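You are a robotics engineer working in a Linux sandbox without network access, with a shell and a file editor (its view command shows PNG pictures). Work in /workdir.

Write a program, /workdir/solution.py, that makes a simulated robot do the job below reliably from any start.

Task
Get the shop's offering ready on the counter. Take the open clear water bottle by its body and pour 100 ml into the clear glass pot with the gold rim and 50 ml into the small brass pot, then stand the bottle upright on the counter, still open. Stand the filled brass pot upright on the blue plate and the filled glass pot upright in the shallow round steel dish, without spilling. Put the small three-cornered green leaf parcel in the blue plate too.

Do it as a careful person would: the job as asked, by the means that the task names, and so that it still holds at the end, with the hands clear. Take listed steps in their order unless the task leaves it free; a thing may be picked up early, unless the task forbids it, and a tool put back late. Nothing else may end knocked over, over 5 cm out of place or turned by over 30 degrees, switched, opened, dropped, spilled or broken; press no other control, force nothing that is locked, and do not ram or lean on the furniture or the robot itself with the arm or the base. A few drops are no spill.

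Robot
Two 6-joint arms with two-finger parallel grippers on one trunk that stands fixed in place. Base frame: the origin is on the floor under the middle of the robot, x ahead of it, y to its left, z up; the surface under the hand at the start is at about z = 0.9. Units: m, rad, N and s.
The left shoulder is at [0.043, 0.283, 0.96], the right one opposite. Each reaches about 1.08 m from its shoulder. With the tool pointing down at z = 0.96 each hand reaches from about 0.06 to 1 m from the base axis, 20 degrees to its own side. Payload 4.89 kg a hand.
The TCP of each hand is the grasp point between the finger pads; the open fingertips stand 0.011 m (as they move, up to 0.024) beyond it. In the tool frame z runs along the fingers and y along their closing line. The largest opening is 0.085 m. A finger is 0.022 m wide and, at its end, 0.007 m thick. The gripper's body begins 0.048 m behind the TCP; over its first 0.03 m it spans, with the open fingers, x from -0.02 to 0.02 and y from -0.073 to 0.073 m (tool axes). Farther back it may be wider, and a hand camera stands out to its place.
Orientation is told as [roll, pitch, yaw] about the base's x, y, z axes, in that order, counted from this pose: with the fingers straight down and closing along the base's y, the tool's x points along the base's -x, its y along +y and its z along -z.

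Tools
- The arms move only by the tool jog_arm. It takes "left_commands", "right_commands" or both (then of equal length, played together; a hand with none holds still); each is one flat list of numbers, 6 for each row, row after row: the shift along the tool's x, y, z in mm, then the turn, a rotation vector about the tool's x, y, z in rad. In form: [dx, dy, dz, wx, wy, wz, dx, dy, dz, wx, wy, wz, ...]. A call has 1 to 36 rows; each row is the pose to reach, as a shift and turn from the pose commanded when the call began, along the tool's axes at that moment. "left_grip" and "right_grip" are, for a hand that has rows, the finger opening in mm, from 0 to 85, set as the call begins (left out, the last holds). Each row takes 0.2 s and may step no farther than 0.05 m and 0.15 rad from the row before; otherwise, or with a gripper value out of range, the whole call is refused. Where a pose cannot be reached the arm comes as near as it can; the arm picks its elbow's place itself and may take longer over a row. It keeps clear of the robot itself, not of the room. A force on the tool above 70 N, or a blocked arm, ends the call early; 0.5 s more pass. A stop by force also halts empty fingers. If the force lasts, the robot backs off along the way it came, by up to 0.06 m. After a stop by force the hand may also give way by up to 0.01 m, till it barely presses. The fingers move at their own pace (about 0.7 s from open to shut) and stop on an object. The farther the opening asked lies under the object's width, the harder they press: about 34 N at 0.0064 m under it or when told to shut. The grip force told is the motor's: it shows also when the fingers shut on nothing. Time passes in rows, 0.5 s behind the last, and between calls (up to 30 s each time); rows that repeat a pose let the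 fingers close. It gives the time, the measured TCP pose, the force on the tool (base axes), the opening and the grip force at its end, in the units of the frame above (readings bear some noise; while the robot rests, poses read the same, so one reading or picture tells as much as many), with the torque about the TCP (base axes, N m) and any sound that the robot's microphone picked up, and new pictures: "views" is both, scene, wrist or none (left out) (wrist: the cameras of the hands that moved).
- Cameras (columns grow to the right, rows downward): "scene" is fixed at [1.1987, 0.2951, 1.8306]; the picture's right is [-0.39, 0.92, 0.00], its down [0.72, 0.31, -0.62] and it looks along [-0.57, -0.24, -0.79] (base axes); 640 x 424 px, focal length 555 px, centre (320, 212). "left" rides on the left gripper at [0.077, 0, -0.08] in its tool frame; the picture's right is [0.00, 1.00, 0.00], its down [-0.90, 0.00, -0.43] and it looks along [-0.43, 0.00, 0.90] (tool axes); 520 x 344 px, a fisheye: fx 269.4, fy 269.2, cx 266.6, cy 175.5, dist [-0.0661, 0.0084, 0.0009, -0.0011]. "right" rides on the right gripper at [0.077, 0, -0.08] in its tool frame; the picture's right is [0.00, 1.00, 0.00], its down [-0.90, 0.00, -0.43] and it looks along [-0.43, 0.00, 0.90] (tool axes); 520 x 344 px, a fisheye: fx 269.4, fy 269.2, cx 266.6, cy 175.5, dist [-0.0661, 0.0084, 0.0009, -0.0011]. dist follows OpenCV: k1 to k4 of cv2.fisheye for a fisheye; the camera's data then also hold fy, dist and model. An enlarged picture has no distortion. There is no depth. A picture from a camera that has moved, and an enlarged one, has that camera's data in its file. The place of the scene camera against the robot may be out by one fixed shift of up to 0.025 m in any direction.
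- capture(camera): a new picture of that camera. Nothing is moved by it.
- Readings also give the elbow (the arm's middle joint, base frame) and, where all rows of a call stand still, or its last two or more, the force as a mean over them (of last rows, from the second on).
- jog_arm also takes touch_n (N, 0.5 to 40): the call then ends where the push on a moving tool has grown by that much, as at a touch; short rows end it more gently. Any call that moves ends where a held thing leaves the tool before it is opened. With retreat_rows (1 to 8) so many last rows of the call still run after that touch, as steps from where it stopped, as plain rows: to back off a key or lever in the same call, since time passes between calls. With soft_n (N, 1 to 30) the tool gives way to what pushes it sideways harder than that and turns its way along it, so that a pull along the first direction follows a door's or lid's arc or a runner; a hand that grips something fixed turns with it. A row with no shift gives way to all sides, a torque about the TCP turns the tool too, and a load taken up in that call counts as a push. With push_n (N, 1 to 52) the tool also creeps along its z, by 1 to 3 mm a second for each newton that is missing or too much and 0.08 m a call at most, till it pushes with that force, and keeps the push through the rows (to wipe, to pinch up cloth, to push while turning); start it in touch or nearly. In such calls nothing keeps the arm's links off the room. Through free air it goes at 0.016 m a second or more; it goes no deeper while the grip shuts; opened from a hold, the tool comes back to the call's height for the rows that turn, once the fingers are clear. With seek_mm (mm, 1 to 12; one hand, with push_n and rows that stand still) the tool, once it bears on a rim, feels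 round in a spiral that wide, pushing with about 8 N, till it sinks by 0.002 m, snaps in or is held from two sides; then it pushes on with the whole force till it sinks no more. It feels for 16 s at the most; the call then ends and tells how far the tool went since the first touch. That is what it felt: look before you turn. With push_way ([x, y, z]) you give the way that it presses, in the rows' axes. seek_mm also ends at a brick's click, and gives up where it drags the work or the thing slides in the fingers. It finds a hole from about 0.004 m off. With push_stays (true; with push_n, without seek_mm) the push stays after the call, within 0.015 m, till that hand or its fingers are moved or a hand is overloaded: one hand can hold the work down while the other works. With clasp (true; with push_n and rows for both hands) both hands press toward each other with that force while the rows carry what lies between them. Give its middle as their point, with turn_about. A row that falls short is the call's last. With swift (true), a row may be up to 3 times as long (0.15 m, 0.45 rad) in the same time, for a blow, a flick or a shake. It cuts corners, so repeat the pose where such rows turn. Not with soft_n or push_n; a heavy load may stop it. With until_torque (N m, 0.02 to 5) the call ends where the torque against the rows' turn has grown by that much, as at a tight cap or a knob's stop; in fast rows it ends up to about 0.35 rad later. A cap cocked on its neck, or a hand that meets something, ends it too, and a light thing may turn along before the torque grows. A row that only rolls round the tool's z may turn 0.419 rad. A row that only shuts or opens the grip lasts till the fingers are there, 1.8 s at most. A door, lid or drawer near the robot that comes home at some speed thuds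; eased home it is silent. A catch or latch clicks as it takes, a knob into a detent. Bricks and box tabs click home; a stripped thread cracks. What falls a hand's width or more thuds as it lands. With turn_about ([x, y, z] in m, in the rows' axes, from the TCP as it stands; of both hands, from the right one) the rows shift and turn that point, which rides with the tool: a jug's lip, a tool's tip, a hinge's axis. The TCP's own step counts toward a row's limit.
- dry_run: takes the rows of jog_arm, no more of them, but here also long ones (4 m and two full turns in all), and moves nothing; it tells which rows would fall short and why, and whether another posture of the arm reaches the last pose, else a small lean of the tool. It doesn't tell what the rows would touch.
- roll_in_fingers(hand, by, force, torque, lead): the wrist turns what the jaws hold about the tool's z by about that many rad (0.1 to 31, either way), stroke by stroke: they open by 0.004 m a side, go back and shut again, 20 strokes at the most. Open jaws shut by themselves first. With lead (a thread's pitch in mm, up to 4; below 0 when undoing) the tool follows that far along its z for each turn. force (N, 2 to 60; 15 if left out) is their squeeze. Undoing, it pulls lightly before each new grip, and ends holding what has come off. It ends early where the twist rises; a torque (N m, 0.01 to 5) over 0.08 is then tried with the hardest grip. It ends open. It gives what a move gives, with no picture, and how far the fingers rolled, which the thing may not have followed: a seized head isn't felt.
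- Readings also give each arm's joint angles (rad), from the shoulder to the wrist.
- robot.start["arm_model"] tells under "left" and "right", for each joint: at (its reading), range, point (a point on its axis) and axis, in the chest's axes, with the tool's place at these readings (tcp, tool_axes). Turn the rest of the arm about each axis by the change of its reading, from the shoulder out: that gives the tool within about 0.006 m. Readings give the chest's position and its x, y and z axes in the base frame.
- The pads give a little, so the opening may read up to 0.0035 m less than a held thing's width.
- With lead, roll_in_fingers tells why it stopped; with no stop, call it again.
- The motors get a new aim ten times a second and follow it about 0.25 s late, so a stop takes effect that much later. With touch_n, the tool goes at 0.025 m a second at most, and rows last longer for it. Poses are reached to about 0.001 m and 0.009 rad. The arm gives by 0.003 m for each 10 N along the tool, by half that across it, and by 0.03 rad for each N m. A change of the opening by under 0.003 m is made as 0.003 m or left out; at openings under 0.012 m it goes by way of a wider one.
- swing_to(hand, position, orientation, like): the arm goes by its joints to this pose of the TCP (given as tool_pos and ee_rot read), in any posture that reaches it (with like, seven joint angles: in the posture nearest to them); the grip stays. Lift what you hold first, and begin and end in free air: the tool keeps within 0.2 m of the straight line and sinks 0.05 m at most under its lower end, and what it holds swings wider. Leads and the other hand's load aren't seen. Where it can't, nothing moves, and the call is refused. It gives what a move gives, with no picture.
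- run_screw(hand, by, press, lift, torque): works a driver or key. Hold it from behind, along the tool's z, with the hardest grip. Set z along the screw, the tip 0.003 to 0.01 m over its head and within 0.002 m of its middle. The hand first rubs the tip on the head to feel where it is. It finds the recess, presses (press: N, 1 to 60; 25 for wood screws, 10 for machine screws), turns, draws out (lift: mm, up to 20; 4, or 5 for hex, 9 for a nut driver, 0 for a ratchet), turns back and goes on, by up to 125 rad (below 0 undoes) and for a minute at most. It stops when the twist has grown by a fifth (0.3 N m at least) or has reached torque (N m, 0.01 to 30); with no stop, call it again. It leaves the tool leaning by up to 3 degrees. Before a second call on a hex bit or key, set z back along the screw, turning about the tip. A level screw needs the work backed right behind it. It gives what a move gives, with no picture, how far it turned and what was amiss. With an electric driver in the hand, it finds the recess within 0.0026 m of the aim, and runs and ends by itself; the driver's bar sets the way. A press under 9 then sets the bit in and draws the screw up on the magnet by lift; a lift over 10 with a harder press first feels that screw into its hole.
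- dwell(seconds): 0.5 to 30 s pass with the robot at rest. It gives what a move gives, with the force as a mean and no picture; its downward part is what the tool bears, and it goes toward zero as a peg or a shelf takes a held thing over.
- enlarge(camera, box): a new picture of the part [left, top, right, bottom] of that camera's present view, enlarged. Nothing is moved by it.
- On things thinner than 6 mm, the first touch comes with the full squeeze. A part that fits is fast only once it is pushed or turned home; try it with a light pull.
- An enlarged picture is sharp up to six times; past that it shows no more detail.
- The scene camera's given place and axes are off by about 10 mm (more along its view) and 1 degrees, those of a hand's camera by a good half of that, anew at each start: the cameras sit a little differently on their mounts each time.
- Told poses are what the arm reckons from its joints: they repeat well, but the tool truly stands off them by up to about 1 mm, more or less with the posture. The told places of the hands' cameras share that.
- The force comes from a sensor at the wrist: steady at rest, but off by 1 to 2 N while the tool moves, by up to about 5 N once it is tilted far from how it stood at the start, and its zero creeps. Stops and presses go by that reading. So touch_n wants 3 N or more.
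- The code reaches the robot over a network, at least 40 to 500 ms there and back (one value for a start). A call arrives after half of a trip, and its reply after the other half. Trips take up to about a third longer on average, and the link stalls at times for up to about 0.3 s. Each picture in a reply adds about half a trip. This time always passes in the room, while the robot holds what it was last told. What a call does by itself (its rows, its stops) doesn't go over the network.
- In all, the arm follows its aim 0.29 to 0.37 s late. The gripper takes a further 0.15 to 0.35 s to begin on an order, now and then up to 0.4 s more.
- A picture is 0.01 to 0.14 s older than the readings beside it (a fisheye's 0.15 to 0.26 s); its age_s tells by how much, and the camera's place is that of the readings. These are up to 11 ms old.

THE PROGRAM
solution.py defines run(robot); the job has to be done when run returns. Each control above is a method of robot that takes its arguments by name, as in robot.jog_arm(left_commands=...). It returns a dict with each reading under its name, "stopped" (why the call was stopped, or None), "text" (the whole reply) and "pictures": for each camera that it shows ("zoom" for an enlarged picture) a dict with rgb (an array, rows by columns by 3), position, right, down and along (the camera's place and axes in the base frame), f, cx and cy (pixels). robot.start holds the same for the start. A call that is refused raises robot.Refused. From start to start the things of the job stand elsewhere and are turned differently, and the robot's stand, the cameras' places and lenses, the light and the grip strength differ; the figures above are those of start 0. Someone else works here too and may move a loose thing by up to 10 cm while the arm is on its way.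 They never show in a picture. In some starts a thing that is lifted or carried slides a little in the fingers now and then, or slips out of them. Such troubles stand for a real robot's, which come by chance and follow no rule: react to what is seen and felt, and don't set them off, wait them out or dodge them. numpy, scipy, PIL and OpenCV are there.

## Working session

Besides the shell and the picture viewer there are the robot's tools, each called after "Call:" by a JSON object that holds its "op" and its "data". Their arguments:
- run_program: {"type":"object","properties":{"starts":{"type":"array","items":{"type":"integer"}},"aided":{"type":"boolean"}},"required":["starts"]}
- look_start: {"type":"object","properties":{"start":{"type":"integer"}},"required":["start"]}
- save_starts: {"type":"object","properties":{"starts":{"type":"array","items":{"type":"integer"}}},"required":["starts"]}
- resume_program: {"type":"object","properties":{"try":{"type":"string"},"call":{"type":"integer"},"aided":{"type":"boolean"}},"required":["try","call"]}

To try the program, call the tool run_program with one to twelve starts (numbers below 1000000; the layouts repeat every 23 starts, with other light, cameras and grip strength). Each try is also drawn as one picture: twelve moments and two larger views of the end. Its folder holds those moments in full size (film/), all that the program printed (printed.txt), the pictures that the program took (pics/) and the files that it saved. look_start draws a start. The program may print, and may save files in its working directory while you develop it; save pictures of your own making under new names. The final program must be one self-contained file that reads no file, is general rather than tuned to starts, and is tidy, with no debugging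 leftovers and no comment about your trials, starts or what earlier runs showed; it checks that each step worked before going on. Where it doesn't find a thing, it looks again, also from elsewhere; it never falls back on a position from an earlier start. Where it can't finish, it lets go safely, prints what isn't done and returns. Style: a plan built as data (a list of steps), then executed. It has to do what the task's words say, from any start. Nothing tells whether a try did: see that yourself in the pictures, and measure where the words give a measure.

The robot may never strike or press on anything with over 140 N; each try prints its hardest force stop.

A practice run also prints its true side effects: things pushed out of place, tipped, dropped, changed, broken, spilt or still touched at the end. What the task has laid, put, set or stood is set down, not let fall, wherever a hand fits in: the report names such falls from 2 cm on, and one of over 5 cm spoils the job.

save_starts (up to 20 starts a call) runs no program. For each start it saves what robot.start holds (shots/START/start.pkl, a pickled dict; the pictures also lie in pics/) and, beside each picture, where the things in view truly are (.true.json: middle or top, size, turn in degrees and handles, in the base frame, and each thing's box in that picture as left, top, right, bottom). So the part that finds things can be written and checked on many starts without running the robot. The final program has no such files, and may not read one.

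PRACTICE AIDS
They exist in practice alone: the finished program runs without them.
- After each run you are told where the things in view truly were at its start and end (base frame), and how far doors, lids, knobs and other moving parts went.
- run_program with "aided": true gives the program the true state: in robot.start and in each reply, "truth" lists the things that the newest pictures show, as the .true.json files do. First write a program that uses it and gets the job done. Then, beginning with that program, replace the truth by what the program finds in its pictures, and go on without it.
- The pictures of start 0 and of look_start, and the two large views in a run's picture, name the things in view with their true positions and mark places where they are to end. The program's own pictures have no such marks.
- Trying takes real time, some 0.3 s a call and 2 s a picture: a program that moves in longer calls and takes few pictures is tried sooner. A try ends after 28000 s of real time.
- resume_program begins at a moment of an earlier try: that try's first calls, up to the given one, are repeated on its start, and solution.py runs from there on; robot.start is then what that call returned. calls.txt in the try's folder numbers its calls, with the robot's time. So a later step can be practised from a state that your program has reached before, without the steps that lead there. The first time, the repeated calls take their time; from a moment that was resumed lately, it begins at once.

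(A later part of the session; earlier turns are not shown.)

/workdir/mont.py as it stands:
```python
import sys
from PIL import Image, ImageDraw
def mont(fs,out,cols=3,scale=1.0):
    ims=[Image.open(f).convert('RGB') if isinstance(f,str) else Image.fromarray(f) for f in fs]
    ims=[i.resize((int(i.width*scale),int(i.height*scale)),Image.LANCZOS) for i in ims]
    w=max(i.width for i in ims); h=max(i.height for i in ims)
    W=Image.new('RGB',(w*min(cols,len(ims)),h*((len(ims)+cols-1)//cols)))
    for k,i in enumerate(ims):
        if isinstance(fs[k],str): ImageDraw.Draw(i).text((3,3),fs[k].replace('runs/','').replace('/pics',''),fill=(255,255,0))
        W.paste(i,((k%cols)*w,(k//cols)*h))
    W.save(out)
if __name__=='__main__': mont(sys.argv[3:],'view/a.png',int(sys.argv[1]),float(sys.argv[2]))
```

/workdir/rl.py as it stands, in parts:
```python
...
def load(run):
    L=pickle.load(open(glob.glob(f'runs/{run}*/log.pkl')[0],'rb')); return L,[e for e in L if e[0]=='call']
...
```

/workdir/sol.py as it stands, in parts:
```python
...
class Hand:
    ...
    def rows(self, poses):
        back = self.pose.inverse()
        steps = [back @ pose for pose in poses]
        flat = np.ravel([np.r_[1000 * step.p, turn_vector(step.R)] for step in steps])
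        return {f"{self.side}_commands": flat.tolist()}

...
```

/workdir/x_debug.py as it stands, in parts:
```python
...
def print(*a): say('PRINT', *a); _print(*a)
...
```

Call:
{"op": "run_program", "data": {"starts": [0,5,46,115], "aided": true}}

```text
start 0: the program ran to its end; ended at 577 s after 416 calls; force stops 0; side effects: spilled 67 ml or g; spilled 12 ml, which were soaked up; something was spilt; picture: runs/014_start0/film.png
truly, at the start (base frame, m): water bottle middle [0.647, 0.05, 1.041], turned -74.0 degrees; glass pot middle [0.683, -0.223, 0.934], turned 20.0 degrees; brass pot middle [0.74, 0.186, 0.93], turned 148.0 degrees; counter top top [0.823, 0.05, 0.9], turned -90.0 degrees; blue plate middle [0.714, 0.422, 0.913], turned -95.0 degrees; parts dish middle [0.668, -0.387, 0.911], turned -117.0 degrees; leaf parcel middle [0.533, 0.241, 0.91], turned 128.0 degrees
truly, at the end (base frame, m): water bottle middle [0.647, -0.018, 1.041], turned -58.0 degrees; glass pot middle [0.667, -0.385, 0.938], turned 39.0 degrees; brass pot middle [0.733, 0.455, 0.934], turned 162.0 degrees; counter top top [0.823, 0.05, 0.9], turned -90.0 degrees; blue plate middle [0.714, 0.422, 0.913], turned -95.0 degrees; parts dish middle [0.668, -0.387, 0.911], turned -117.0 degrees; leaf parcel middle [0.703, 0.399, 0.916], turned -146.0 degrees
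truly, parts that move: large silver reel bail turns from 0 (shut) to 118 (open) degrees: -0 at the start, -0 to -0 on the way, -0 at the end; large silver reel rotor turns from 0 (shut) to 360 (open) degrees: 0 at the start, 0 to 0 on the way, 0 at the end; medium silver reel rotor turns from 0 (shut) to 360 (open) degrees: -0 at the start, -0 to -0 on the way, -0 at the end; small silver reel rotor turns from 0 (shut) to 360 (open) degrees: -0 at the start, -0 to -0 on the way, -0 at the end; small silver reel bail turns from 0 (shut) to 118 (open) degrees: -0 at the start, -0 to -0 on the way, -0 at the end; medium silver reel crank turns from 0 (shut) to 360 (open) degrees: -0 at the start, -0 to -0 on the way, -0 at the end; small silver reel crank turns from 0 (shut) to 360 (open) degrees: -0 at the start, -0 to -0 on the way, -0 at the end; bronze reel rotor turns from 0 (shut) to 360 (open) degrees: -0 at the start, -0 to -0 on the way, -0 at the end
stand the glass pot in the dish: stopped in row 5 (right hand): the held thing left the tool; the commanded pose is now the measured one
put the parcel in the plate: stopped in row 10 (left hand): the held thing left the tool; the commanded pose is now the measured one
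Done: 98 ml in the glass pot, 47 ml in the brass pot

start 5: the program ran to its end; ended at 837 s after 748 calls; force stops 0; side effects: none; picture: runs/014_start5/film.png
truly, at the start (base frame, m): water bottle middle [0.562, -0.026, 1.041], turned 93.0 degrees; glass pot middle [0.596, -0.141, 0.934], turned -150.0 degrees; brass pot middle [0.684, 0.163, 0.93], turned -9.0 degrees; counter top top [0.823, 0.1, 0.9], turned -90.0 degrees; blue plate middle [0.662, 0.4, 0.913], turned 116.0 degrees; parts dish middle [0.64, -0.316, 0.911], turned 167.0 degrees; leaf parcel middle [0.552, 0.106, 0.91], turned -143.0 degrees
truly, at the end (base frame, m): water bottle middle [0.721, -0.058, 1.041], turned 86.0 degrees; glass pot middle [0.639, -0.317, 0.938], turned -165.0 degrees; brass pot middle [0.663, 0.437, 0.934], turned 6.0 degrees; counter top top [0.823, 0.1, 0.9], turned -90.0 degrees; blue plate middle [0.662, 0.4, 0.913], turned 116.0 degrees; parts dish middle [0.64, -0.316, 0.911], turned 167.0 degrees; leaf parcel middle [0.648, 0.375, 0.916], turned -133.0 degrees
truly, parts that move: large silver reel bail turns from 0 (shut) to 118 (open) degrees: -0 at the start, -0 to -0 on the way, -0 at the end; large silver reel rotor turns from 0 (shut) to 360 (open) degrees: 0 at the start, 0 to 0 on the way, 0 at the end; medium silver reel rotor turns from 0 (shut) to 360 (open) degrees: -0 at the start, -0 to -0 on the way, -0 at the end; small silver reel rotor turns from 0 (shut) to 360 (open) degrees: -0 at the start, -0 to -0 on the way, -0 at the end; medium silver reel bail turns from 0 (shut) to 118 (open) degrees: -0 at the start, -0 to -0 on the way, -0 at the end; medium silver reel crank turns from 0 (shut) to 360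 (open) degrees: -0 at the start, -0 to -0 on the way, -0 at the end; medium silver reel anti-reverse switch turns from -22 (shut) to 22 (open) degrees: -22 at the start, -22 to -22 on the way, -22 at the end; small silver reel bail turns from 0 (shut) to 118 (open) degrees: -0 at the start, -0 to -0 on the way, -0 at the end
pour 100 ml into the glass pot: there is no free way for the left hand
pour 100 ml into the glass pot: there is no free way for the left hand
pour 100 ml into the glass pot: the neck of the held bottle is not to be seen
pour 100 ml into the glass pot: there is no free way for the left hand
Done: 98 ml in the glass pot, 49 ml in the brass pot

start 46: the program ran to its end; ended at 377 s after 330 calls; force stops 0; side effects: none; picture: runs/014_start46/film.png
truly, at the start (base frame, m): water bottle middle [0.647, 0.05, 1.041], turned -74.0 degrees; glass pot middle [0.683, -0.223, 0.934], turned 20.0 degrees; brass pot middle [0.74, 0.186, 0.93], turned 148.0 degrees; counter top top [0.823, 0.05, 0.9], turned -90.0 degrees; blue plate middle [0.714, 0.422, 0.913], turned -95.0 degrees; parts dish middle [0.668, -0.387, 0.911], turned -117.0 degrees; leaf parcel middle [0.533, 0.241, 0.91], turned 128.0 degrees
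truly, at the end (base frame, m): water bottle middle [0.648, -0.016, 1.041], turned -57.0 degrees; glass pot middle [0.666, -0.384, 0.938], turned 4.0 degrees; brass pot middle [0.733, 0.455, 0.934], turned 163.0 degrees; counter top top [0.823, 0.05, 0.9], turned -90.0 degrees; blue plate middle [0.714, 0.422, 0.913], turned -95.0 degrees; parts dish middle [0.668, -0.387, 0.911], turned -117.0 degrees; leaf parcel middle [0.702, 0.4, 0.916], turned -147.0 degrees
truly, parts that move: large silver reel bail turns from 0 (shut) to 118 (open) degrees: -0 at the start, -0 to -0 on the way, -0 at the end; large silver reel rotor turns from 0 (shut) to 360 (open) degrees: 0 at the start, 0 to 0 on the way, 0 at the end; medium silver reel rotor turns from 0 (shut) to 360 (open) degrees: -0 at the start, -0 to -0 on the way, -0 at the end; medium silver reel bail turns from 0 (shut) to 118 (open) degrees: -0 at the start, -0 to -0 on the way, -0 at the end; small silver reel rotor turns from 0 (shut) to 360 (open) degrees: -0 at the start, -0 to -0 on the way, -0 at the end; small silver reel bail turns from 0 (shut) to 118 (open) degrees: -0 at the start, -0 to -0 on the way, -0 at the end; medium silver reel crank turns from 0 (shut) to 360 (open) degrees: -0 at the start, -0 to -0 on the way, -0 at the end; small silver reel crank turns from 0 (shut) to 360 (open) degrees: -0 at the start, -0 to -0 on the way, -0 at the end
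Done: 98 ml in the glass pot, 54 ml in the brass pot

start 115: the program ran to its end; ended at 362 s after 347 calls; force stops 0; side effects: none; picture: runs/014_start115/film.png
truly, at the start (base frame, m): water bottle middle [0.647, 0.05, 1.041], turned -74.0 degrees; glass pot middle [0.683, -0.223, 0.934], turned 20.0 degrees; brass pot middle [0.74, 0.186, 0.93], turned 148.0 degrees; counter top top [0.823, 0.051, 0.9], turned -90.0 degrees; blue plate middle [0.714, 0.422, 0.913], turned -95.0 degrees; parts dish middle [0.668, -0.387, 0.911], turned -117.0 degrees; leaf parcel middle [0.533, 0.242, 0.91], turned 128.0 degrees; bottle cap middle [0.77, -0.05, 0.908], turned -90.0 degrees
truly, at the end (base frame, m): water bottle middle [0.651, -0.012, 1.041], turned -72.0 degrees; glass pot middle [0.668, -0.386, 0.938], turned 5.0 degrees; brass pot middle [0.733, 0.454, 0.934], turned 163.0 degrees; counter top top [0.823, 0.051, 0.9], turned -90.0 degrees; blue plate middle [0.714, 0.422, 0.913], turned -95.0 degrees; parts dish middle [0.668, -0.387, 0.911], turned -117.0 degrees; leaf parcel middle [0.702, 0.398, 0.916], turned -147.0 degrees
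truly, parts that move: large silver reel bail turns from 0 (shut) to 118 (open) degrees: -0 at the start, -0 to -0 on the way, -0 at the end; large silver reel rotor turns from 0 (shut) to 360 (open) degrees: 0 at the start, 0 to 0 on the way, 0 at the end; medium silver reel rotor turns from 0 (shut) to 360 (open) degrees: -0 at the start, -0 to -0 on the way, -0 at the end; small silver reel rotor turns from 0 (shut) to 360 (open) degrees: -0 at the start, -0 to -0 on the way, -0 at the end; small silver reel bail turns from 0 (shut) to 118 (open) degrees: -0 at the start, -0 to -0 on the way, -0 at the end; medium silver reel crank turns from 0 (shut) to 360 (open) degrees: -0 at the start, -0 to -0 on the way, -0 at the end; small silver reel crank turns from 0 (shut) to 360 (open) degrees: -0 at the start, -0 to -0 on the way, -0 at the end; small silver reel grip turns from 0 (shut) to 360 (open) degrees: 0 at the start, 0 to 0 on the way, 0 at the end
Done: 100 ml in the glass pot, 48 ml in the brass pot
```

```bash
cd /workdir; grep -v "  see\|  at \|  level\|  ring\|weigh" runs/014_start0/log.txt | sed 's/np.float64//' | cut -c1-200 | tail -n +7
```

```text
  40.2 STEP pour 100 ml into the glass pot
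  40.2 VOLUME 449.57408152211116
  40.2   route left [0.4  0.42 1.3 ] (3, (1.3))
  63.9   route right [ 0.59 -0.01  1.01] (3, (1.29))
  77.5 SEIZED right bottle 0.0645 32.9
  77.5   route left [0.61 0.24 1.32] (3, (1.32))
  88.7   route right [ 0.54 -0.19  1.02] (3, (1.024))
  96.7 STANCE right glass pot [345.  90.] 0.0
  99.5   hold turn -0.44 ring [-1.2  0.  -0.5] w 0.0645 err [ 0.7  2.1 -0.6] 0.3 0
 101.9 VOLUME 451.2544619935276
 109.3   hold turn -0.49 ring [-1.3  0.  -1.4] w 0.0645 err [-1.2  2.1 -1. ] 80.3 80
 113.8   begin 80.84 poured 0.0
 116.5   turn 86.16 poured 0.7+-0.4 excess 82+-14
 122.0   turn 86.32 poured 34.8+-4.8 excess 55+-3
 127.5   turn 87.55 poured 52.8+-8.1 excess 80+-8
 133.4   DOSE poured 96.5+-8.6 excess -205+-4
 140.2   hold turn -0.91 ring [-2.5  0.  -2. ] w 0.064 err [ 0.4  2.2 -0.6] 0.8 1
 142.8 VOLUME 363.3150017374002
 142.8   GAUGE 87.9 -> poured 88.7+-2.3 excess -206+-3
 150.2   hold turn -1.91 ring [-5.1  0.  -3.3] w 0.064 err [-0.   4.1 -0.6] 83.1 83
 154.6   begin 83.01 poured 88.7
 157.3   turn 87.42 poured 88.8+-2.3 excess 42+-5
 161.9   DOSE poured 98.3+-3.0 excess -219+-4
 168.8   hold turn -2.09 ring [-5.6  0.  -2.2] w 0.0633 err [ 0.6  3.8 -0.3] 0.4 1
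 171.2 VOLUME 360.4827326525985
 171.2   GAUGE 90.8 -> poured 92.8+-2.4 excess -223+-6
 178.6   hold turn -2.03 ring [-5.4  0.  -3.4] w 0.0633 err [-0.   4.2 -0.4] 83.3 83
 182.9   begin 83.32 poured 92.8
 185.7   turn 87.42 poured 92.8+-2.4 excess 28+-7
 190.2   DOSE poured 97.7+-3.5 excess -228+-6
 197.2   hold turn -2.08 ring [-5.6  0.  -2.5] w 0.0633 err [ 0.6  3.9 -0.5] 0.2 1
 199.7 VOLUME 353.5387660104858
 199.7   GAUGE 97.7 -> poured 97.7+-1.8 excess -227+-3
 199.7 POURED {'glass pot': (97.7371862535729), 'brass pot': 0.0}
 199.7 STEP pour 50 ml into the brass pot
 199.7   route left [0.61 0.38 1.22] (3, (1.32))
 209.8   route right [0.6  0.15 1.03] (3, (1.027))
 217.0 STANCE right brass pot [15. 90.] 0.0
 219.7   hold turn -1.78 ring [-4.8  0.  -3. ] w 0.0633 err [-1.1  3.3 -1.7] 0.6 1
 221.8 VOLUME 353.3816252070326
 229.3   hold turn -1.99 ring [-5.4  0.  -1.8] w 0.0633 err [-0.3  3.6 -0.2] 83.0 83
 233.6   begin 83.39 poured 0.0
 236.3   turn 88.06 poured 0.4+-0.3 excess 66+-14
 241.9   turn 88.47 poured 22.7+-4.6 excess 55+-4
 254.1   DOSE poured 43.1+-7.7 excess -241+-10
 260.9   hold turn -1.89 ring [-5.1  0.  -2.7] w 0.0633 err [-0.6  4.  -1.2] 0.3 1
 263.3 VOLUME 307.5487697723142
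 263.3   GAUGE 45.8 -> poured 45.6+-2.6 excess -239+-6
 270.8   hold turn -3.87 ring [-10.3   0.   -4.5] w 0.0628 err [-1.2  4.8 -0.8] 84.4 84
 274.0   hold turn -3.87 ring [-10.3   0.   -4.4] w 0.0628 err [-0.6  4.3 -0.3] 84.3 84
 278.2   begin 84.68 poured 45.6
 281.0   turn 88.39 poured 45.6+-2.6 excess 18+-7
 286.0   DOSE poured 48.0+-3.2 excess -245+-7
 292.9   hold turn -3.76 ring [-10.    0.   -4.7] w 0.0628 err [-0.9  5.3 -0.3] 0.1 1
 294.8 VOLUME 306.65065393563117
 294.8   GAUGE 46.7 -> poured 47.1+-1.9 excess -245+-6
 294.8 POURED {'glass pot': (97.7371862535729), 'brass pot': np.float64(47.12124509610362)}
 294.8 STEP stand the bottle on the counter
 294.8   route left [0.4  0.42 1.3 ] (3, (1.3))
 305.3   route right [ 0.65 -0.01  1.03] (3, (1.029))
 310.1   hold turn -3.61 ring [-9.7  0.  -3.4] w 0.0628 err [3.3 3.3 0.6] 0.1 1
 315.2   lower True [ 0.6488 -0.0149  1.0148]
 319.4 STEP stand the brass pot on the plate
 319.4   route right [ 0.4  -0.42  1.3 ] (3, (1.3))
 328.6   route left [0.74 0.19 1.  ] (3, (1.3))
 346.4   lower False [0.7402 0.1885 0.9421]
 350.8 SEIZED left brass pot 0.0575 33.6
 350.8   route left [0.73 0.27 0.96] (3, (0.957))
 356.7   route left [0.73 0.46 0.98] (3, (0.988))
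 369.4   lower True [0.7321 0.4548 0.9462]
 373.6 STEP stand the glass pot in the dish
 373.6   route left [0.4  0.42 1.3 ] (3, (1.3))
 382.1   route right [ 0.68 -0.22  1.03] (3, (1.3))
 399.0   lower False [ 0.6838 -0.221   0.9711]
 403.0 SEIZED right glass pot 0.0628 33.6
 403.0   route right [ 0.68 -0.26  0.98] (3, (0.985))
 408.7   route right [ 0.67 -0.38  1.01] (3, (1.015))
 414.5 STOP stopped in row 5 (right hand): the held thing left the tool; the commanded pose is now the measured one
 414.5 PRINT stand the glass pot in the dish: stopped in row 5 (right hand): the held thing left the tool; the commanded pose is now the measured one
 419.6 SEARCH ['glass pot'] missing []
 426.4   route right [ 0.69 -0.27  1.03] (3, (1.085))
 440.9   lower False [ 0.6939 -0.2677  0.971 ]
 444.7 SEIZED right glass pot 0.0635 33.2
 444.7   route right [ 0.67 -0.38  1.01] (3, (1.014))
 458.0   lower True [ 0.6682 -0.3847  0.9762]
 462.4 STEP put the parcel in the plate
 462.4   route right [ 0.4  -0.42  1.3 ] (3, (1.3))
 472.0   route left [0.53 0.25 0.98] (3, (1.3))
 489.5   lower False [0.5287 0.2501 0.9256]
 494.6 SEIZED left parcel 0.0375 33.4
 494.6   route left [0.58 0.3  0.95] (3, (0.947))
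 498.8 STOP stopped in row 10 (left hand): the held thing left the tool; the commanded pose is now the measured one
 498.8 PRINT put the parcel in the plate: stopped in row 10 (left hand): the held thing left the tool; the commanded pose is now the measured one
 508.1   route left [0.54 0.27 0.98] (3, (1.015))
 523.5   lower False [0.5415 0.2659 0.9257]
 528.2 SEIZED left parcel 0.0375 33.2
 528.2   route left [0.58 0.3  0.95] (3, (0.947))
 536.4   route left [0.69 0.39 0.97] (4, (0.974))
 549.0   lower True [0.6946 0.3891 0.9391]
 553.5 STEP clear the hands and check the offering
 553.5   route left [0.4  0.42 1.3 ] (3, (1.3))
 576.7 PRINT Done: 98 ml in the glass pot, 47 ml in the brass pot
 576.7 REAL 1090 CPU 38 PICS 190
```

View /workdir/runs/014_start0/film.png

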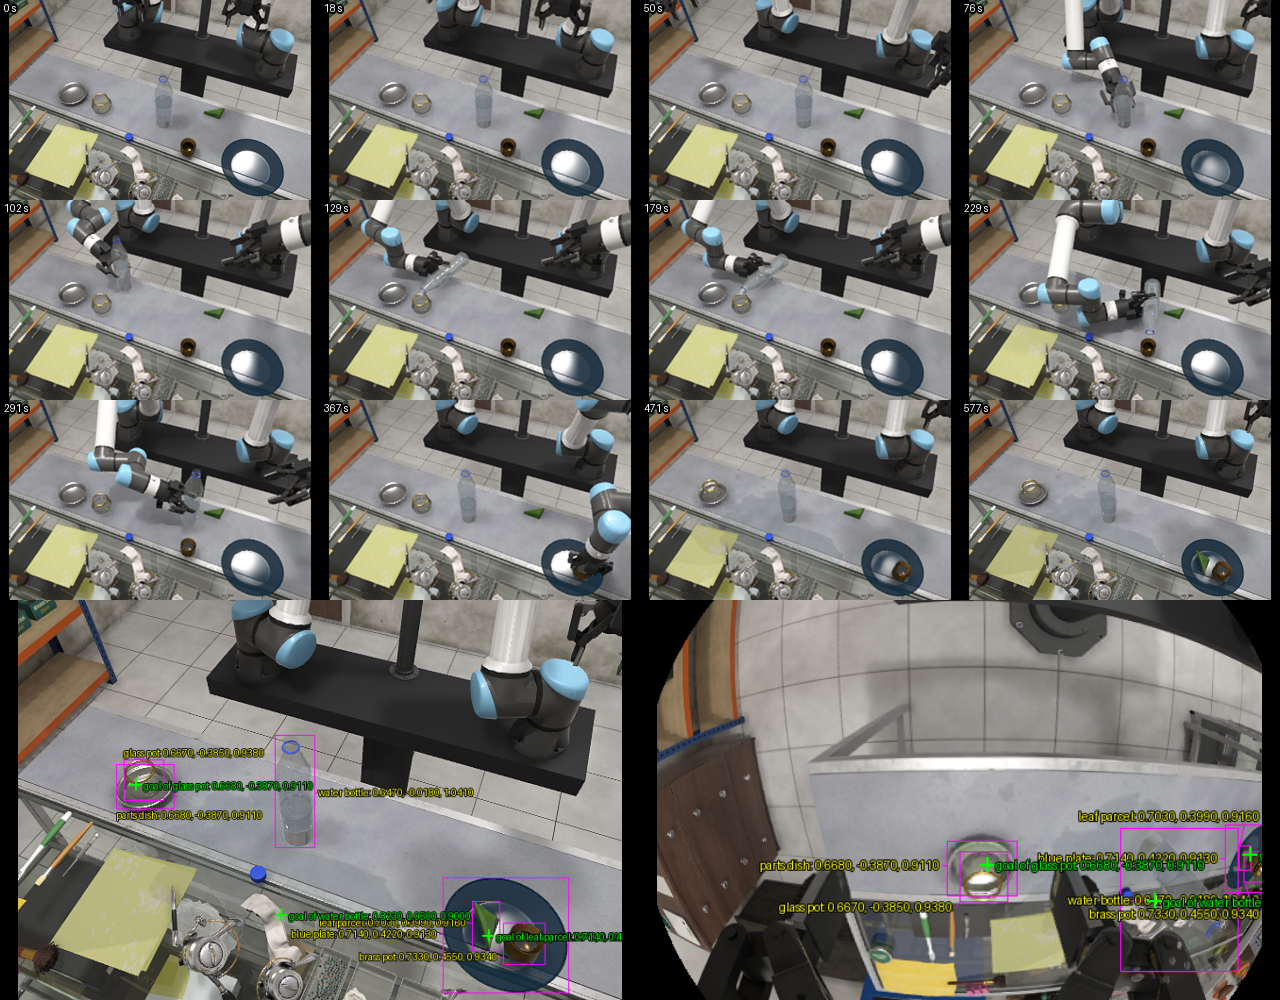

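```bash
cd /workdir && cat rl.py; cat > t23.py <<'EOF'
# print the calls between two times: python3 t23.py run t0 t1
from rl import *
L=pickle.load(open(f'runs/{sys.argv[1]}/log.pkl','rb')); n=0
for e in L:
    if e[0]!='call': continue
    n+=1; r=e[3]
    if 'time' in r: t=r['time']
    if not float(sys.argv[2])<=t<=float(sys.argv[3]) or e[1]=='dry_run': continue
    if e[1] in('enlarge','capture'): print(n,e[1],e[2]['camera']); continue
    s='left' if 'left_commands' in e[2] else 'right'; rows=np.reshape(e[2].get(s+'_commands',[0]*6),(-1,6))
    print(n,t,e[1],s,len(rows),rows[-1].round(2),e[2].get(s+'_grip'),'pos',r[s+'_tool_pos'],'F',r[s+'_force'],'M',r[s+'_moment'],'w',r[s+'_grip_width'],r[s+'_grip_force'],r.get('stopped'),r.get('sound') or r.get('sounds') or '', [(x['name'][:5],x.get('centre'),x.get('tilt')) for x in r.get('truth') or [] if x['name'].startswith(sys.argv[4])] if len(sys.argv)>4 else '')
EOF
python3 t23.py 014_start0 398 420 glass | cut -c1-420;  python3 t23.py 014_start0 489 500 leaf | cut -c1-420
```

```text
from sol import *
import pickle, glob, sys
from mont import mont
def load(run):
    L=pickle.load(open(glob.glob(f'runs/{run}*/log.pkl')[0],'rb')); return L,[e for e in L if e[0]=='call']
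def pic(call,mount=None):
    (k,d),=call[3]['pictures'].items(); cam=call[2]['camera']
    return Picture(cam,{**d,'rgb':cv2.imdecode(d['rgb'],1)[...,::-1].copy()},{cam:Pose(*mount) if mount else standing(np.zeros(3))})
def entries(L,kind):
    n=0
    for e in L:
        if e[0]=='call': n+=1; last=e
        elif e[0]==kind: yield n,last,e
def dots(im,px,col=(255,0,0)):
    for u,v in px: cv2.circle(im,(int(round(u*16)),int(round(v*16))),14,col,-1,cv2.LINE_AA,4)
def crop(p,im,c,r,size):
    u,v=p.project(c).astype(int); h=int(r*p.pixels_per_metre(c)); return cv2.resize(np.pad(im,((h,h),(h,h),(0,0)))[max(v,0):max(v,0)+2*h,max(u,0):max(u,0)+2*h],(size,size),interpolation=cv2.INTER_CUBIC)
def label(im,s): cv2.putText(im,s,(3,14),0,0.45,(255,255,0),1); return im
290 399.0 jog_arm right 28 [ 0.27 -0.27 55.    0.    0.    0.  ] None pos [0.6838, -0.221, 0.9711] F [0.3, 0.1, 0.3] M [-0.02, 0.04, 0.03] w 0.0853 0.1 None  [('glass', [0.683, -0.223, 0.934], 0)]
291 401.4 jog_arm right 4 [0. 0. 0. 0. 0. 0.] 0.0 pos [0.6836, -0.2213, 0.9724] F [-0.2, -0.2, 4.8] M [-0.02, 0.08, 0.01] w 0.0628 33.0 None  [('glass', [0.683, -0.222, 0.934], 0)]
292 403.0 jog_arm right 3 [ -0.03   0.   -12.6    0.     0.     0.  ] None pos [0.6836, -0.2213, 0.9837] F [0.7, 0.7, -2.0] M [-0.09, 0.11, -0.02] w 0.0628 33.6 None  [('glass', [0.683, -0.222, 0.946], 0)]
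293 enlarge right
294 enlarge left
295 enlarge left
297 407.3 jog_arm right 7 [ 13.37 -35.82  -1.33   0.     0.     0.26] None pos [0.6801, -0.2595, 0.9848] F [0.3, 0.7, -1.8] M [-0.08, 0.07, 0.0] w 0.0628 33.5 None  [('glass', [0.679, -0.26, 0.947], 0)]
298 408.7 jog_arm right 2 [ 0.06  0.13 -0.2   0.    0.   -0.  ] None pos [0.68, -0.2598, 0.9853] F [0.3, 0.8, -1.8] M [-0.1, 0.05, -0.01] w 0.0628 33.0 None  [('glass', [0.679, -0.26, 0.947], 0)]
299 enlarge right
300 enlarge left
301 enlarge scene
303 412.5 jog_arm right 4 [  0.09   0.   -30.     0.     0.     0.  ] None pos [0.6797, -0.2593, 1.015] F [0.5, 0.2, -1.9] M [-0.01, 0.07, -0.02] w 0.0628 33.5 None  [('glass', [0.678, -0.259, 0.977], 0)]
304 414.5 jog_arm right 8 [  11.82 -125.48   -0.26   -0.     -0.      0.  ] None pos [0.6707, -0.3491, 1.0155] F [0.4, 0.3, 0.5] M [-0.04, 0.07, 0.0] w 0.0 21.9 stopped in row 5 (right hand): the held thing left the tool; the commanded pose is now the measured one  [('glass', [0.698, -0.216, 0.944], 64)]
305 417.6 jog_arm right 4 [0. 0. 0. 0. 0. 0.] 85.0 pos [0.6708, -0.3492, 1.0155] F [0.5, 0.4, 0.7] M [-0.06, 0.08, 0.0] w 0.0853 0.0 None  [('glass', [0.693, -0.269, 0.934], 0)]
306 419.6 jog_arm right 5 [  0.     0.14 -70.     0.     0.     0.  ] None pos [0.6709, -0.3492, 1.0853] F [0.5, 0.1, -0.4] M [0.0, 0.07, 0.0] w 0.0853 0.1 None  [('glass', [0.693, -0.269, 0.934], 0)]
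307 enlarge right
308 enlarge left
309 enlarge scene
310 capture scene
311 capture left
312 capture right
313 enlarge right
314 enlarge left
315 enlarge scene
316 enlarge right
317 enlarge left
357 489.5 jog_arm left 28 [ 0.   -0.27 55.    0.    0.    0.  ] None pos [0.5287, 0.2501, 0.9256] F [-0.5, 0.1, 0.4] M [-0.01, -0.07, 0.02] w 0.06 0.0 None  [('leaf ', [0.533, 0.241, 0.91], 0)]
358 492.1 jog_arm left 4 [0. 0. 0. 0. 0. 0.] 0.0 pos [0.5295, 0.2499, 0.9285] F [-1.1, 0.3, 6.6] M [0.09, -0.21, 0.01] w 0.04 33.5 None  [('leaf ', [0.536, 0.244, 0.912], 4)]
359 494.6 jog_arm left 4 [  0.     0.09 -18.5    0.     0.     0.  ] None pos [0.5281, 0.2499, 0.9436] F [-0.5, -0.2, -0.7] M [0.04, -0.08, -0.02] w 0.0375 33.4 None  [('leaf ', [0.536, 0.244, 0.925], 9)]
360 enlarge scene
361 enlarge scene
363 498.8 jog_arm left 25 [ 9.08 69.7  -3.52 -0.   -0.   -1.47] None pos [0.5446, 0.2658, 0.9443] F [-1.0, -0.2, 0.0] M [0.04, -0.15, 0.01] w 0.0053 1.5 stopped in row 10 (left hand): the held thing left the tool; the commanded pose is now the measured one  [('leaf ', [0.549, 0.258, 0.91], 0)]
```

```bash
cd /workdir && grep -v "  see\|  at \|  level\|weigh" runs/014_start5/log.txt | sed 's/np.float64//' | cut -c1-250 | tail -n +8 | head -120
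```

```text
  46.9 VOLUME 420.2473401087328
  46.9   route right [ 0.4  -0.42  1.3 ] (3, (1.3))
  76.5   route left [0.49 0.02 1.01] (3, (1.29))
  91.5 SEIZED left bottle 0.0648 22.4
  91.5   route right [ 0.46 -0.41  1.27] (3, (1.3))
 103.7 DRY left hand would fall short: row 2, 3 (row 2: the arm would meet the robot's body; short by 0.025 m and 0.471 rad; another posture of the arm reaches the last pose)
 103.7 DRY left hand would fall short: row 3, 4 (row 3: the arm would meet the robot's body; short by 0.013 m and 0.489 rad; another posture of the arm reaches the last pose)
 103.7 DRY left hand would fall short: row 2, 3, 4 (row 2: the arm would meet the robot's body; short by 0.012 m and 0.436 rad; another posture of the arm reaches the last pose)
 103.7 DRY left hand would fall short: row 2, 3 (row 2: the arm would meet the robot's body; short by 0.026 m and 0.471 rad; another posture of the arm reaches the last pose)
 103.7 DRY left hand would fall short: row 3, 4 (row 3: the arm would meet the robot's body; short by 0.013 m and 0.489 rad; another posture of the arm reaches the last pose)
 103.7 DRY left hand would fall short: row 2, 3, 4 (row 2: the arm would meet the robot's body; short by 0.012 m and 0.454 rad; another posture of the arm reaches the last pose)
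 103.7 DRY left hand would fall short: row 3, 4 (row 3: the arm would meet the robot's body; short by 0.069 m and 0.436 rad; another posture of the arm reaches the last pose)
 103.7 DRY left hand would fall short: row 3, 4 (row 3: the arm would meet the robot's body; short by 0.038 m and 0.471 rad; another posture of the arm reaches the last pose)
 103.7 DRY left hand would fall short: row 2, 3, 4 (row 2: the arm would meet the robot's body; short by 0.031 m and 0.401 rad; another posture of the arm reaches the last pose)
 103.7 DRY left hand would fall short: row 3, 4 (row 3: the arm would meet the robot's body; short by 0.119 m and 0.384 rad; another posture of the arm reaches the last pose)
 103.7 DRY left hand would fall short: row 3, 4 (row 3: the arm would meet the robot's body; short by 0.069 m and 0.454 rad; another posture of the arm reaches the last pose)
 103.7 DRY left hand would fall short: row 2, 3, 4 (row 2: the arm would meet the robot's body; short by 0.049 m and 0.314 rad; another posture of the arm reaches the last pose)
 103.7 DRY left hand would fall short: row 2, 3 (row 2: the arm would meet the robot's body; short by 0.026 m and 0.489 rad; another posture of the arm reaches the last pose)
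 103.7 DRY left hand would fall short: row 3, 4 (row 3: the arm would meet the robot's body; short by 0.013 m and 0.506 rad; another posture of the arm reaches the last pose)
 103.7 DRY left hand would fall short: row 2, 3, 4 (row 2: the arm would meet the robot's body; short by 0.012 m and 0.454 rad; another posture of the arm reaches the last pose)
 103.7 DRY left hand would fall short: row 3, 4 (row 3: the arm would meet the robot's body; short by 0.07 m and 0.436 rad; another posture of the arm reaches the last pose)
 103.7 DRY left hand would fall short: row 3, 4 (row 3: the arm would meet the robot's body; short by 0.038 m and 0.471 rad; another posture of the arm reaches the last pose)
 103.7 DRY left hand would fall short: row 2, 3, 4 (row 2: the arm would meet the robot's body; short by 0.032 m and 0.401 rad; another posture of the arm reaches the last pose)
 103.7 DRY left hand would fall short: row 3, 4 (row 3: the arm would meet the robot's body; short by 0.122 m and 0.401 rad; another posture of the arm reaches the last pose)
 103.7 DRY left hand would fall short: row 3, 4 (row 3: the arm would meet the robot's body; short by 0.07 m and 0.454 rad; another posture of the arm reaches the last pose)
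 103.7 DRY left hand would fall short: row 2, 3, 4 (row 2: the arm would meet the robot's body; short by 0.05 m and 0.332 rad; another posture of the arm reaches the last pose)
 103.7 DRY left hand would fall short: row 2, 3 (row 2: the arm would meet the robot's body; short by 0.027 m and 0.489 rad; another posture of the arm reaches the last pose)
 103.7 DRY left hand would fall short: row 3, 4 (row 3: the arm would meet the robot's body; short by 0.014 m and 0.506 rad; another posture of the arm reaches the last pose)
 103.7 DRY left hand would fall short: row 2, 3, 4 (row 2: the arm would meet the robot's body; short by 0.013 m and 0.471 rad; another posture of the arm reaches the last pose)
 103.7 DRY left hand would fall short: row 3, 4 (row 3: the arm would meet the robot's body; short by 0.087 m and 0.541 rad; another posture of the arm reaches the last pose)
 103.7 DRY left hand would fall short: row 3, 4 (row 3: the arm would meet the robot's body; short by 0.072 m and 0.454 rad; another posture of the arm reaches the last pose)
 103.7 DRY left hand would fall short: row 3, 4 (row 3: the arm would meet the robot's body; short by 0.043 m and 0.541 rad; another posture of the arm reaches the last pose)
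 103.7 DRY left hand would fall short: row 3, 4 (row 3: the arm would meet the robot's body; short by 0.039 m and 0.471 rad; another posture of the arm reaches the last pose)
 103.7 DRY left hand would fall short: row 2, 3, 4 (row 2: the arm would meet the robot's body; short by 0.04 m and 0.506 rad; another posture of the arm reaches the last pose)
 103.7 DRY left hand would fall short: row 2, 3, 4 (row 2: the arm would meet the robot's body; short by 0.033 m and 0.419 rad; another posture of the arm reaches the last pose)
 103.7 DRY left hand would fall short: row 3, 4 (row 3: the arm would meet the robot's body; short by 0.18 m and 0.576 rad; another posture of the arm reaches the last pose)
 103.7 DRY left hand would fall short: row 3, 4 (row 3: the arm would meet the robot's body; short by 0.124 m and 0.401 rad; another posture of the arm reaches the last pose)
 103.7 DRY left hand would fall short: row 3, 4 (row 3: the arm would meet the robot's body; short by 0.087 m and 0.559 rad; another posture of the arm reaches the last pose)
 103.7 DRY left hand would fall short: row 3, 4 (row 3: the arm would meet the robot's body; short by 0.071 m and 0.454 rad; another posture of the arm reaches the last pose)
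 103.7 DRY left hand would fall short: row 2, 3, 4 (row 2: the arm would meet the robot's body; short by 0.052 m and 0.332 rad; another posture of the arm reaches the last pose)
 103.7 DRY left hand would fall short: row 2, 3 (row 2: the arm would meet the robot's body; short by 0.027 m and 0.506 rad; another posture of the arm reaches the last pose)
 103.7 DRY left hand would fall short: row 3, 4 (row 3: the arm would meet the robot's body; short by 0.014 m and 0.524 rad; another posture of the arm reaches the last pose)
 103.7 DRY left hand would fall short: row 2, 3, 4 (row 2: the arm would meet the robot's body; short by 0.013 m and 0.471 rad; another posture of the arm reaches the last pose)
 103.7 DRY left hand would fall short: row 3, 4 (row 3: the arm would meet the robot's body; short by 0.089 m and 0.541 rad; another posture of the arm reaches the last pose)
 103.7 DRY left hand would fall short: row 3, 4 (row 3: the arm would meet the robot's body; short by 0.073 m and 0.454 rad; another posture of the arm reaches the last pose)
 103.7 DRY left hand would fall short: row 3, 4 (row 3: the arm would meet the robot's body; short by 0.044 m and 0.541 rad; another posture of the arm reaches the last pose)
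 103.7 DRY left hand would fall short: row 3, 4 (row 3: the arm would meet the robot's body; short by 0.04 m and 0.489 rad; another posture of the arm reaches the last pose)
 103.7 DRY left hand would fall short: row 2, 3, 4 (row 2: the arm would meet the robot's body; short by 0.041 m and 0.506 rad; another posture of the arm reaches the last pose)
 103.7 DRY left hand would fall short: row 2, 3, 4 (row 2: the arm would meet the robot's body; short by 0.034 m and 0.419 rad; another posture of the arm reaches the last pose)
 103.7 DRY left hand would fall short: row 3, 4 (row 3: the arm would meet the robot's body; short by 0.183 m and 0.593 rad; another posture of the arm reaches the last pose)
 103.7 DRY left hand would fall short: row 3, 4 (row 3: the arm would meet the robot's body; short by 0.127 m and 0.419 rad; another posture of the arm reaches the last pose)
 103.7 DRY left hand would fall short: row 3, 4 (row 3: the arm would meet the robot's body; short by 0.087 m and 0.559 rad; another posture of the arm reaches the last pose)
 103.7 DRY left hand would fall short: row 3, 4 (row 3: the arm would meet the robot's body; short by 0.072 m and 0.471 rad; another posture of the arm reaches the last pose)
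 103.7 DRY left hand would fall short: row 2, 3, 4 (row 2: the arm would meet the robot's body; short by 0.055 m and 0.367 rad; another posture of the arm reaches the last pose)
 103.7 DRY left hand would fall short: row 2, 3 (row 2: the arm would meet the robot's body; short by 0.027 m and 0.506 rad; another posture of the arm reaches the last pose)
 103.7 DRY left hand would fall short: row 3, 4 (row 3: the arm would meet the robot's body; short by 0.014 m and 0.524 rad; another posture of the arm reaches the last pose)
 103.7 DRY left hand would fall short: row 2, 3, 4 (row 2: the arm would meet the robot's body; short by 0.013 m and 0.471 rad; another posture of the arm reaches the last pose)
 103.7 DRY left hand would fall short: row 3, 4 (row 3: the arm would meet the robot's body; short by 0.089 m and 0.541 rad; another posture of the arm reaches the last pose)
 103.7 DRY left hand would fall short: row 3, 4 (row 3: the arm would meet the robot's body; short by 0.074 m and 0.471 rad; another posture of the arm reaches the last pose)
 103.7 DRY left hand would fall short: row 3, 4 (row 3: the arm would meet the robot's body; short by 0.044 m and 0.541 rad; another posture of the arm reaches the last pose)
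 103.7 DRY left hand would fall short: row 3, 4 (row 3: the arm would meet the robot's body; short by 0.041 m and 0.506 rad; another posture of the arm reaches the last pose)
 103.7 DRY left hand would fall short: row 2, 3, 4 (row 2: the arm would meet the robot's body; short by 0.035 m and 0.436 rad; another posture of the arm reaches the last pose)
 103.7 DRY left hand would fall short: row 3, 4 (row 3: the arm would meet the robot's body; short by 0.183 m and 0.593 rad; another posture of the arm reaches the last pose)
 103.7 DRY left hand would fall short: row 3, 4 (row 3: the arm would meet the robot's body; short by 0.128 m and 0.419 rad; another posture of the arm reaches the last pose)
 103.7 DRY left hand would fall short: row 3, 4 (row 3: the arm would meet the robot's body; short by 0.088 m and 0.576 rad; another posture of the arm reaches the last pose)
 103.7 DRY left hand would fall short: row 3, 4 (row 3: the arm would meet the robot's body; short by 0.074 m and 0.471 rad; another posture of the arm reaches the last pose)
 103.7 DRY left hand would fall short: row 2, 3, 4 (row 2: the arm would meet the robot's body; short by 0.055 m and 0.367 rad; another posture of the arm reaches the last pose)
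 103.7   route left [ 0.49 -0.04  1.02] None
 103.7   route right [ 0.4  -0.42  1.3 ] (3, (1.3))
 144.3 DRY left hand would fall short: row 2, 3 (row 2: the arm would meet the robot's body; short by 0.025 m and 0.471 rad; another posture of the arm reaches the last pose)
 144.3 DRY left hand would fall short: row 3, 4 (row 3: the arm would meet the robot's body; short by 0.013 m and 0.489 rad; another posture of the arm reaches the last pose)
 144.3 DRY left hand would fall short: row 2, 3, 4 (row 2: the arm would meet the robot's body; short by 0.012 m and 0.436 rad; another posture of the arm reaches the last pose)
 144.3 DRY left hand would fall short: row 2, 3 (row 2: the arm would meet the robot's body; short by 0.026 m and 0.471 rad; another posture of the arm reaches the last pose)
 144.3 DRY left hand would fall short: row 3, 4 (row 3: the arm would meet the robot's body; short by 0.013 m and 0.489 rad; another posture of the arm reaches the last pose)
 144.3 DRY left hand would fall short: row 2, 3, 4 (row 2: the arm would meet the robot's body; short by 0.012 m and 0.454 rad; another posture of the arm reaches the last pose)
 144.3 DRY left hand would fall short: row 3, 4 (row 3: the arm would meet the robot's body; short by 0.069 m and 0.436 rad; another posture of the arm reaches the last pose)
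 144.3 DRY left hand would fall short: row 3, 4 (row 3: the arm would meet the robot's body; short by 0.038 m and 0.471 rad; another posture of the arm reaches the last pose)
 144.3 DRY left hand would fall short: row 2, 3, 4 (row 2: the arm would meet the robot's body; short by 0.031 m and 0.401 rad; another posture of the arm reaches the last pose)
 144.3 DRY left hand would fall short: row 3, 4 (row 3: the arm would meet the robot's body; short by 0.119 m and 0.384 rad; another posture of the arm reaches the last pose)
 144.3 DRY left hand would fall short: row 3, 4 (row 3: the arm would meet the robot's body; short by 0.069 m and 0.454 rad; another posture of the arm reaches the last pose)
 144.3 DRY left hand would fall short: row 2, 3, 4 (row 2: the arm would meet the robot's body; short by 0.049 m and 0.314 rad; another posture of the arm reaches the last pose)
 144.3 DRY left hand would fall short: row 2, 3 (row 2: the arm would meet the robot's body; short by 0.026 m and 0.489 rad; another posture of the arm reaches the last pose)
 144.3 DRY left hand would fall short: row 3, 4 (row 3: the arm would meet the robot's body; short by 0.013 m and 0.506 rad; another posture of the arm reaches the last pose)
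 144.3 DRY left hand would fall short: row 2, 3, 4 (row 2: the arm would meet the robot's body; short by 0.012 m and 0.454 rad; another posture of the arm reaches the last pose)
 144.3 DRY left hand would fall short: row 3, 4 (row 3: the arm would meet the robot's body; short by 0.07 m and 0.436 rad; another posture of the arm reaches the last pose)
 144.3 DRY left hand would fall short: row 3, 4 (row 3: the arm would meet the robot's body; short by 0.038 m and 0.471 rad; another posture of the arm reaches the last pose)
 144.3 DRY left hand would fall short: row 2, 3, 4 (row 2: the arm would meet the robot's body; short by 0.032 m and 0.401 rad; another posture of the arm reaches the last pose)
 144.3 DRY left hand would fall short: row 3, 4 (row 3: the arm would meet the robot's body; short by 0.122 m and 0.401 rad; another posture of the arm reaches the last pose)
 144.3 DRY left hand would fall short: row 3, 4 (row 3: the arm would meet the robot's body; short by 0.07 m and 0.454 rad; another posture of the arm reaches the last pose)
 144.3 DRY left hand would fall short: row 2, 3, 4 (row 2: the arm would meet the robot's body; short by 0.05 m and 0.332 rad; another posture of the arm reaches the last pose)
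 144.3 DRY left hand would fall short: row 2, 3 (row 2: the arm would meet the robot's body; short by 0.027 m and 0.489 rad; another posture of the arm reaches the last pose)
 144.3 DRY left hand would fall short: row 3, 4 (row 3: the arm would meet the robot's body; short by 0.014 m and 0.506 rad; another posture of the arm reaches the last pose)
 144.3 DRY left hand would fall short: row 2, 3, 4 (row 2: the arm would meet the robot's body; short by 0.013 m and 0.471 rad; another posture of the arm reaches the last pose)
 144.3 DRY left hand would fall short: row 3, 4 (row 3: the arm would meet the robot's body; short by 0.087 m and 0.541 rad; another posture of the arm reaches the last pose)
 144.3 DRY left hand would fall short: row 3, 4 (row 3: the arm would meet the robot's body; short by 0.072 m and 0.454 rad; another posture of the arm reaches the last pose)
 144.3 DRY left hand would fall short: row 3, 4 (row 3: the arm would meet the robot's body; short by 0.043 m and 0.541 rad; another posture of the arm reaches the last pose)
 144.3 DRY left hand would fall short: row 3, 4 (row 3: the arm would meet the robot's body; short by 0.039 m and 0.471 rad; another posture of the arm reaches the last pose)
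 144.3 DRY left hand would fall short: row 2, 3, 4 (row 2: the arm would meet the robot's body; short by 0.04 m and 0.506 rad; another posture of the arm reaches the last pose)
 144.3 DRY left hand would fall short: row 2, 3, 4 (row 2: the arm would meet the robot's body; short by 0.033 m and 0.419 rad; another posture of the arm reaches the last pose)
 144.3 DRY left hand would fall short: row 3, 4 (row 3: the arm would meet the robot's body; short by 0.18 m and 0.576 rad; another posture of the arm reaches the last pose)
 144.3 DRY left hand would fall short: row 3, 4 (row 3: the arm would meet the robot's body; short by 0.124 m and 0.401 rad; another posture of the arm reaches the last pose)
 144.3 DRY left hand would fall short: row 3, 4 (row 3: the arm would meet the robot's body; short by 0.087 m and 0.559 rad; another posture of the arm reaches the last pose)
 144.3 DRY left hand would fall short: row 3, 4 (row 3: the arm would meet the robot's body; short by 0.071 m and 0.454 rad; another posture of the arm reaches the last pose)
 144.3 DRY left hand would fall short: row 2, 3, 4 (row 2: the arm would meet the robot's body; short by 0.052 m and 0.332 rad; another posture of the arm reaches the last pose)
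 144.3 DRY left hand would fall short: row 2, 3 (row 2: the arm would meet the robot's body; short by 0.027 m and 0.506 rad; another posture of the arm reaches the last pose)
 144.3 DRY left hand would fall short: row 3, 4 (row 3: the arm would meet the robot's body; short by 0.014 m and 0.524 rad; another posture of the arm reaches the last pose)
 144.3 DRY left hand would fall short: row 2, 3, 4 (row 2: the arm would meet the robot's body; short by 0.013 m and 0.471 rad; another posture of the arm reaches the last pose)
 144.3 DRY left hand would fall short: row 3, 4 (row 3: the arm would meet the robot's body; short by 0.089 m and 0.541 rad; another posture of the arm reaches the last pose)
 144.3 DRY left hand would fall short: row 3, 4 (row 3: the arm would meet the robot's body; short by 0.073 m and 0.454 rad; another posture of the arm reaches the last pose)
 144.3 DRY left hand would fall short: row 3, 4 (row 3: the arm would meet the robot's body; short by 0.044 m and 0.541 rad; another posture of the arm reaches the last pose)
 144.3 DRY left hand would fall short: row 3, 4 (row 3: the arm would meet the robot's body; short by 0.04 m and 0.489 rad; another posture of the arm reaches the last pose)
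 144.3 DRY left hand would fall short: row 2, 3, 4 (row 2: the arm would meet the robot's body; short by 0.034 m and 0.419 rad; another posture of the arm reaches the last pose)
 144.3 DRY left hand would fall short: row 3, 4 (row 3: the arm would meet the robot's body; short by 0.183 m and 0.593 rad; another posture of the arm reaches the last pose)
 144.3 DRY left hand would fall short: row 3, 4 (row 3: the arm would meet the robot's body; short by 0.127 m and 0.419 rad; another posture of the arm reaches the last pose)
 144.3 DRY left hand would fall short: row 3, 4 (row 3: the arm would meet the robot's body; short by 0.087 m and 0.559 rad; another posture of the arm reaches the last pose)
 144.3 DRY left hand would fall short: row 3, 4 (row 3: the arm would meet the robot's body; short by 0.072 m and 0.471 rad; another posture of the arm reaches the last pose)
 144.3 DRY left hand would fall short: row 2, 3, 4 (row 2: the arm would meet the robot's body; short by 0.055 m and 0.367 rad; another posture of the arm reaches the last pose)
 144.3 DRY left hand would fall short: row 2, 3 (row 2: the arm would meet the robot's body; short by 0.027 m and 0.506 rad; another posture of the arm reaches the last pose)
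 144.3 DRY left hand would fall short: row 3, 4 (row 3: the arm would meet the robot's body; short by 0.014 m and 0.524 rad; another posture of the arm reaches the last pose)
 144.3 DRY left hand would fall short: row 2, 3, 4 (row 2: the arm would meet the robot's body; short by 0.013 m and 0.471 rad; another posture of the arm reaches the last pose)
```

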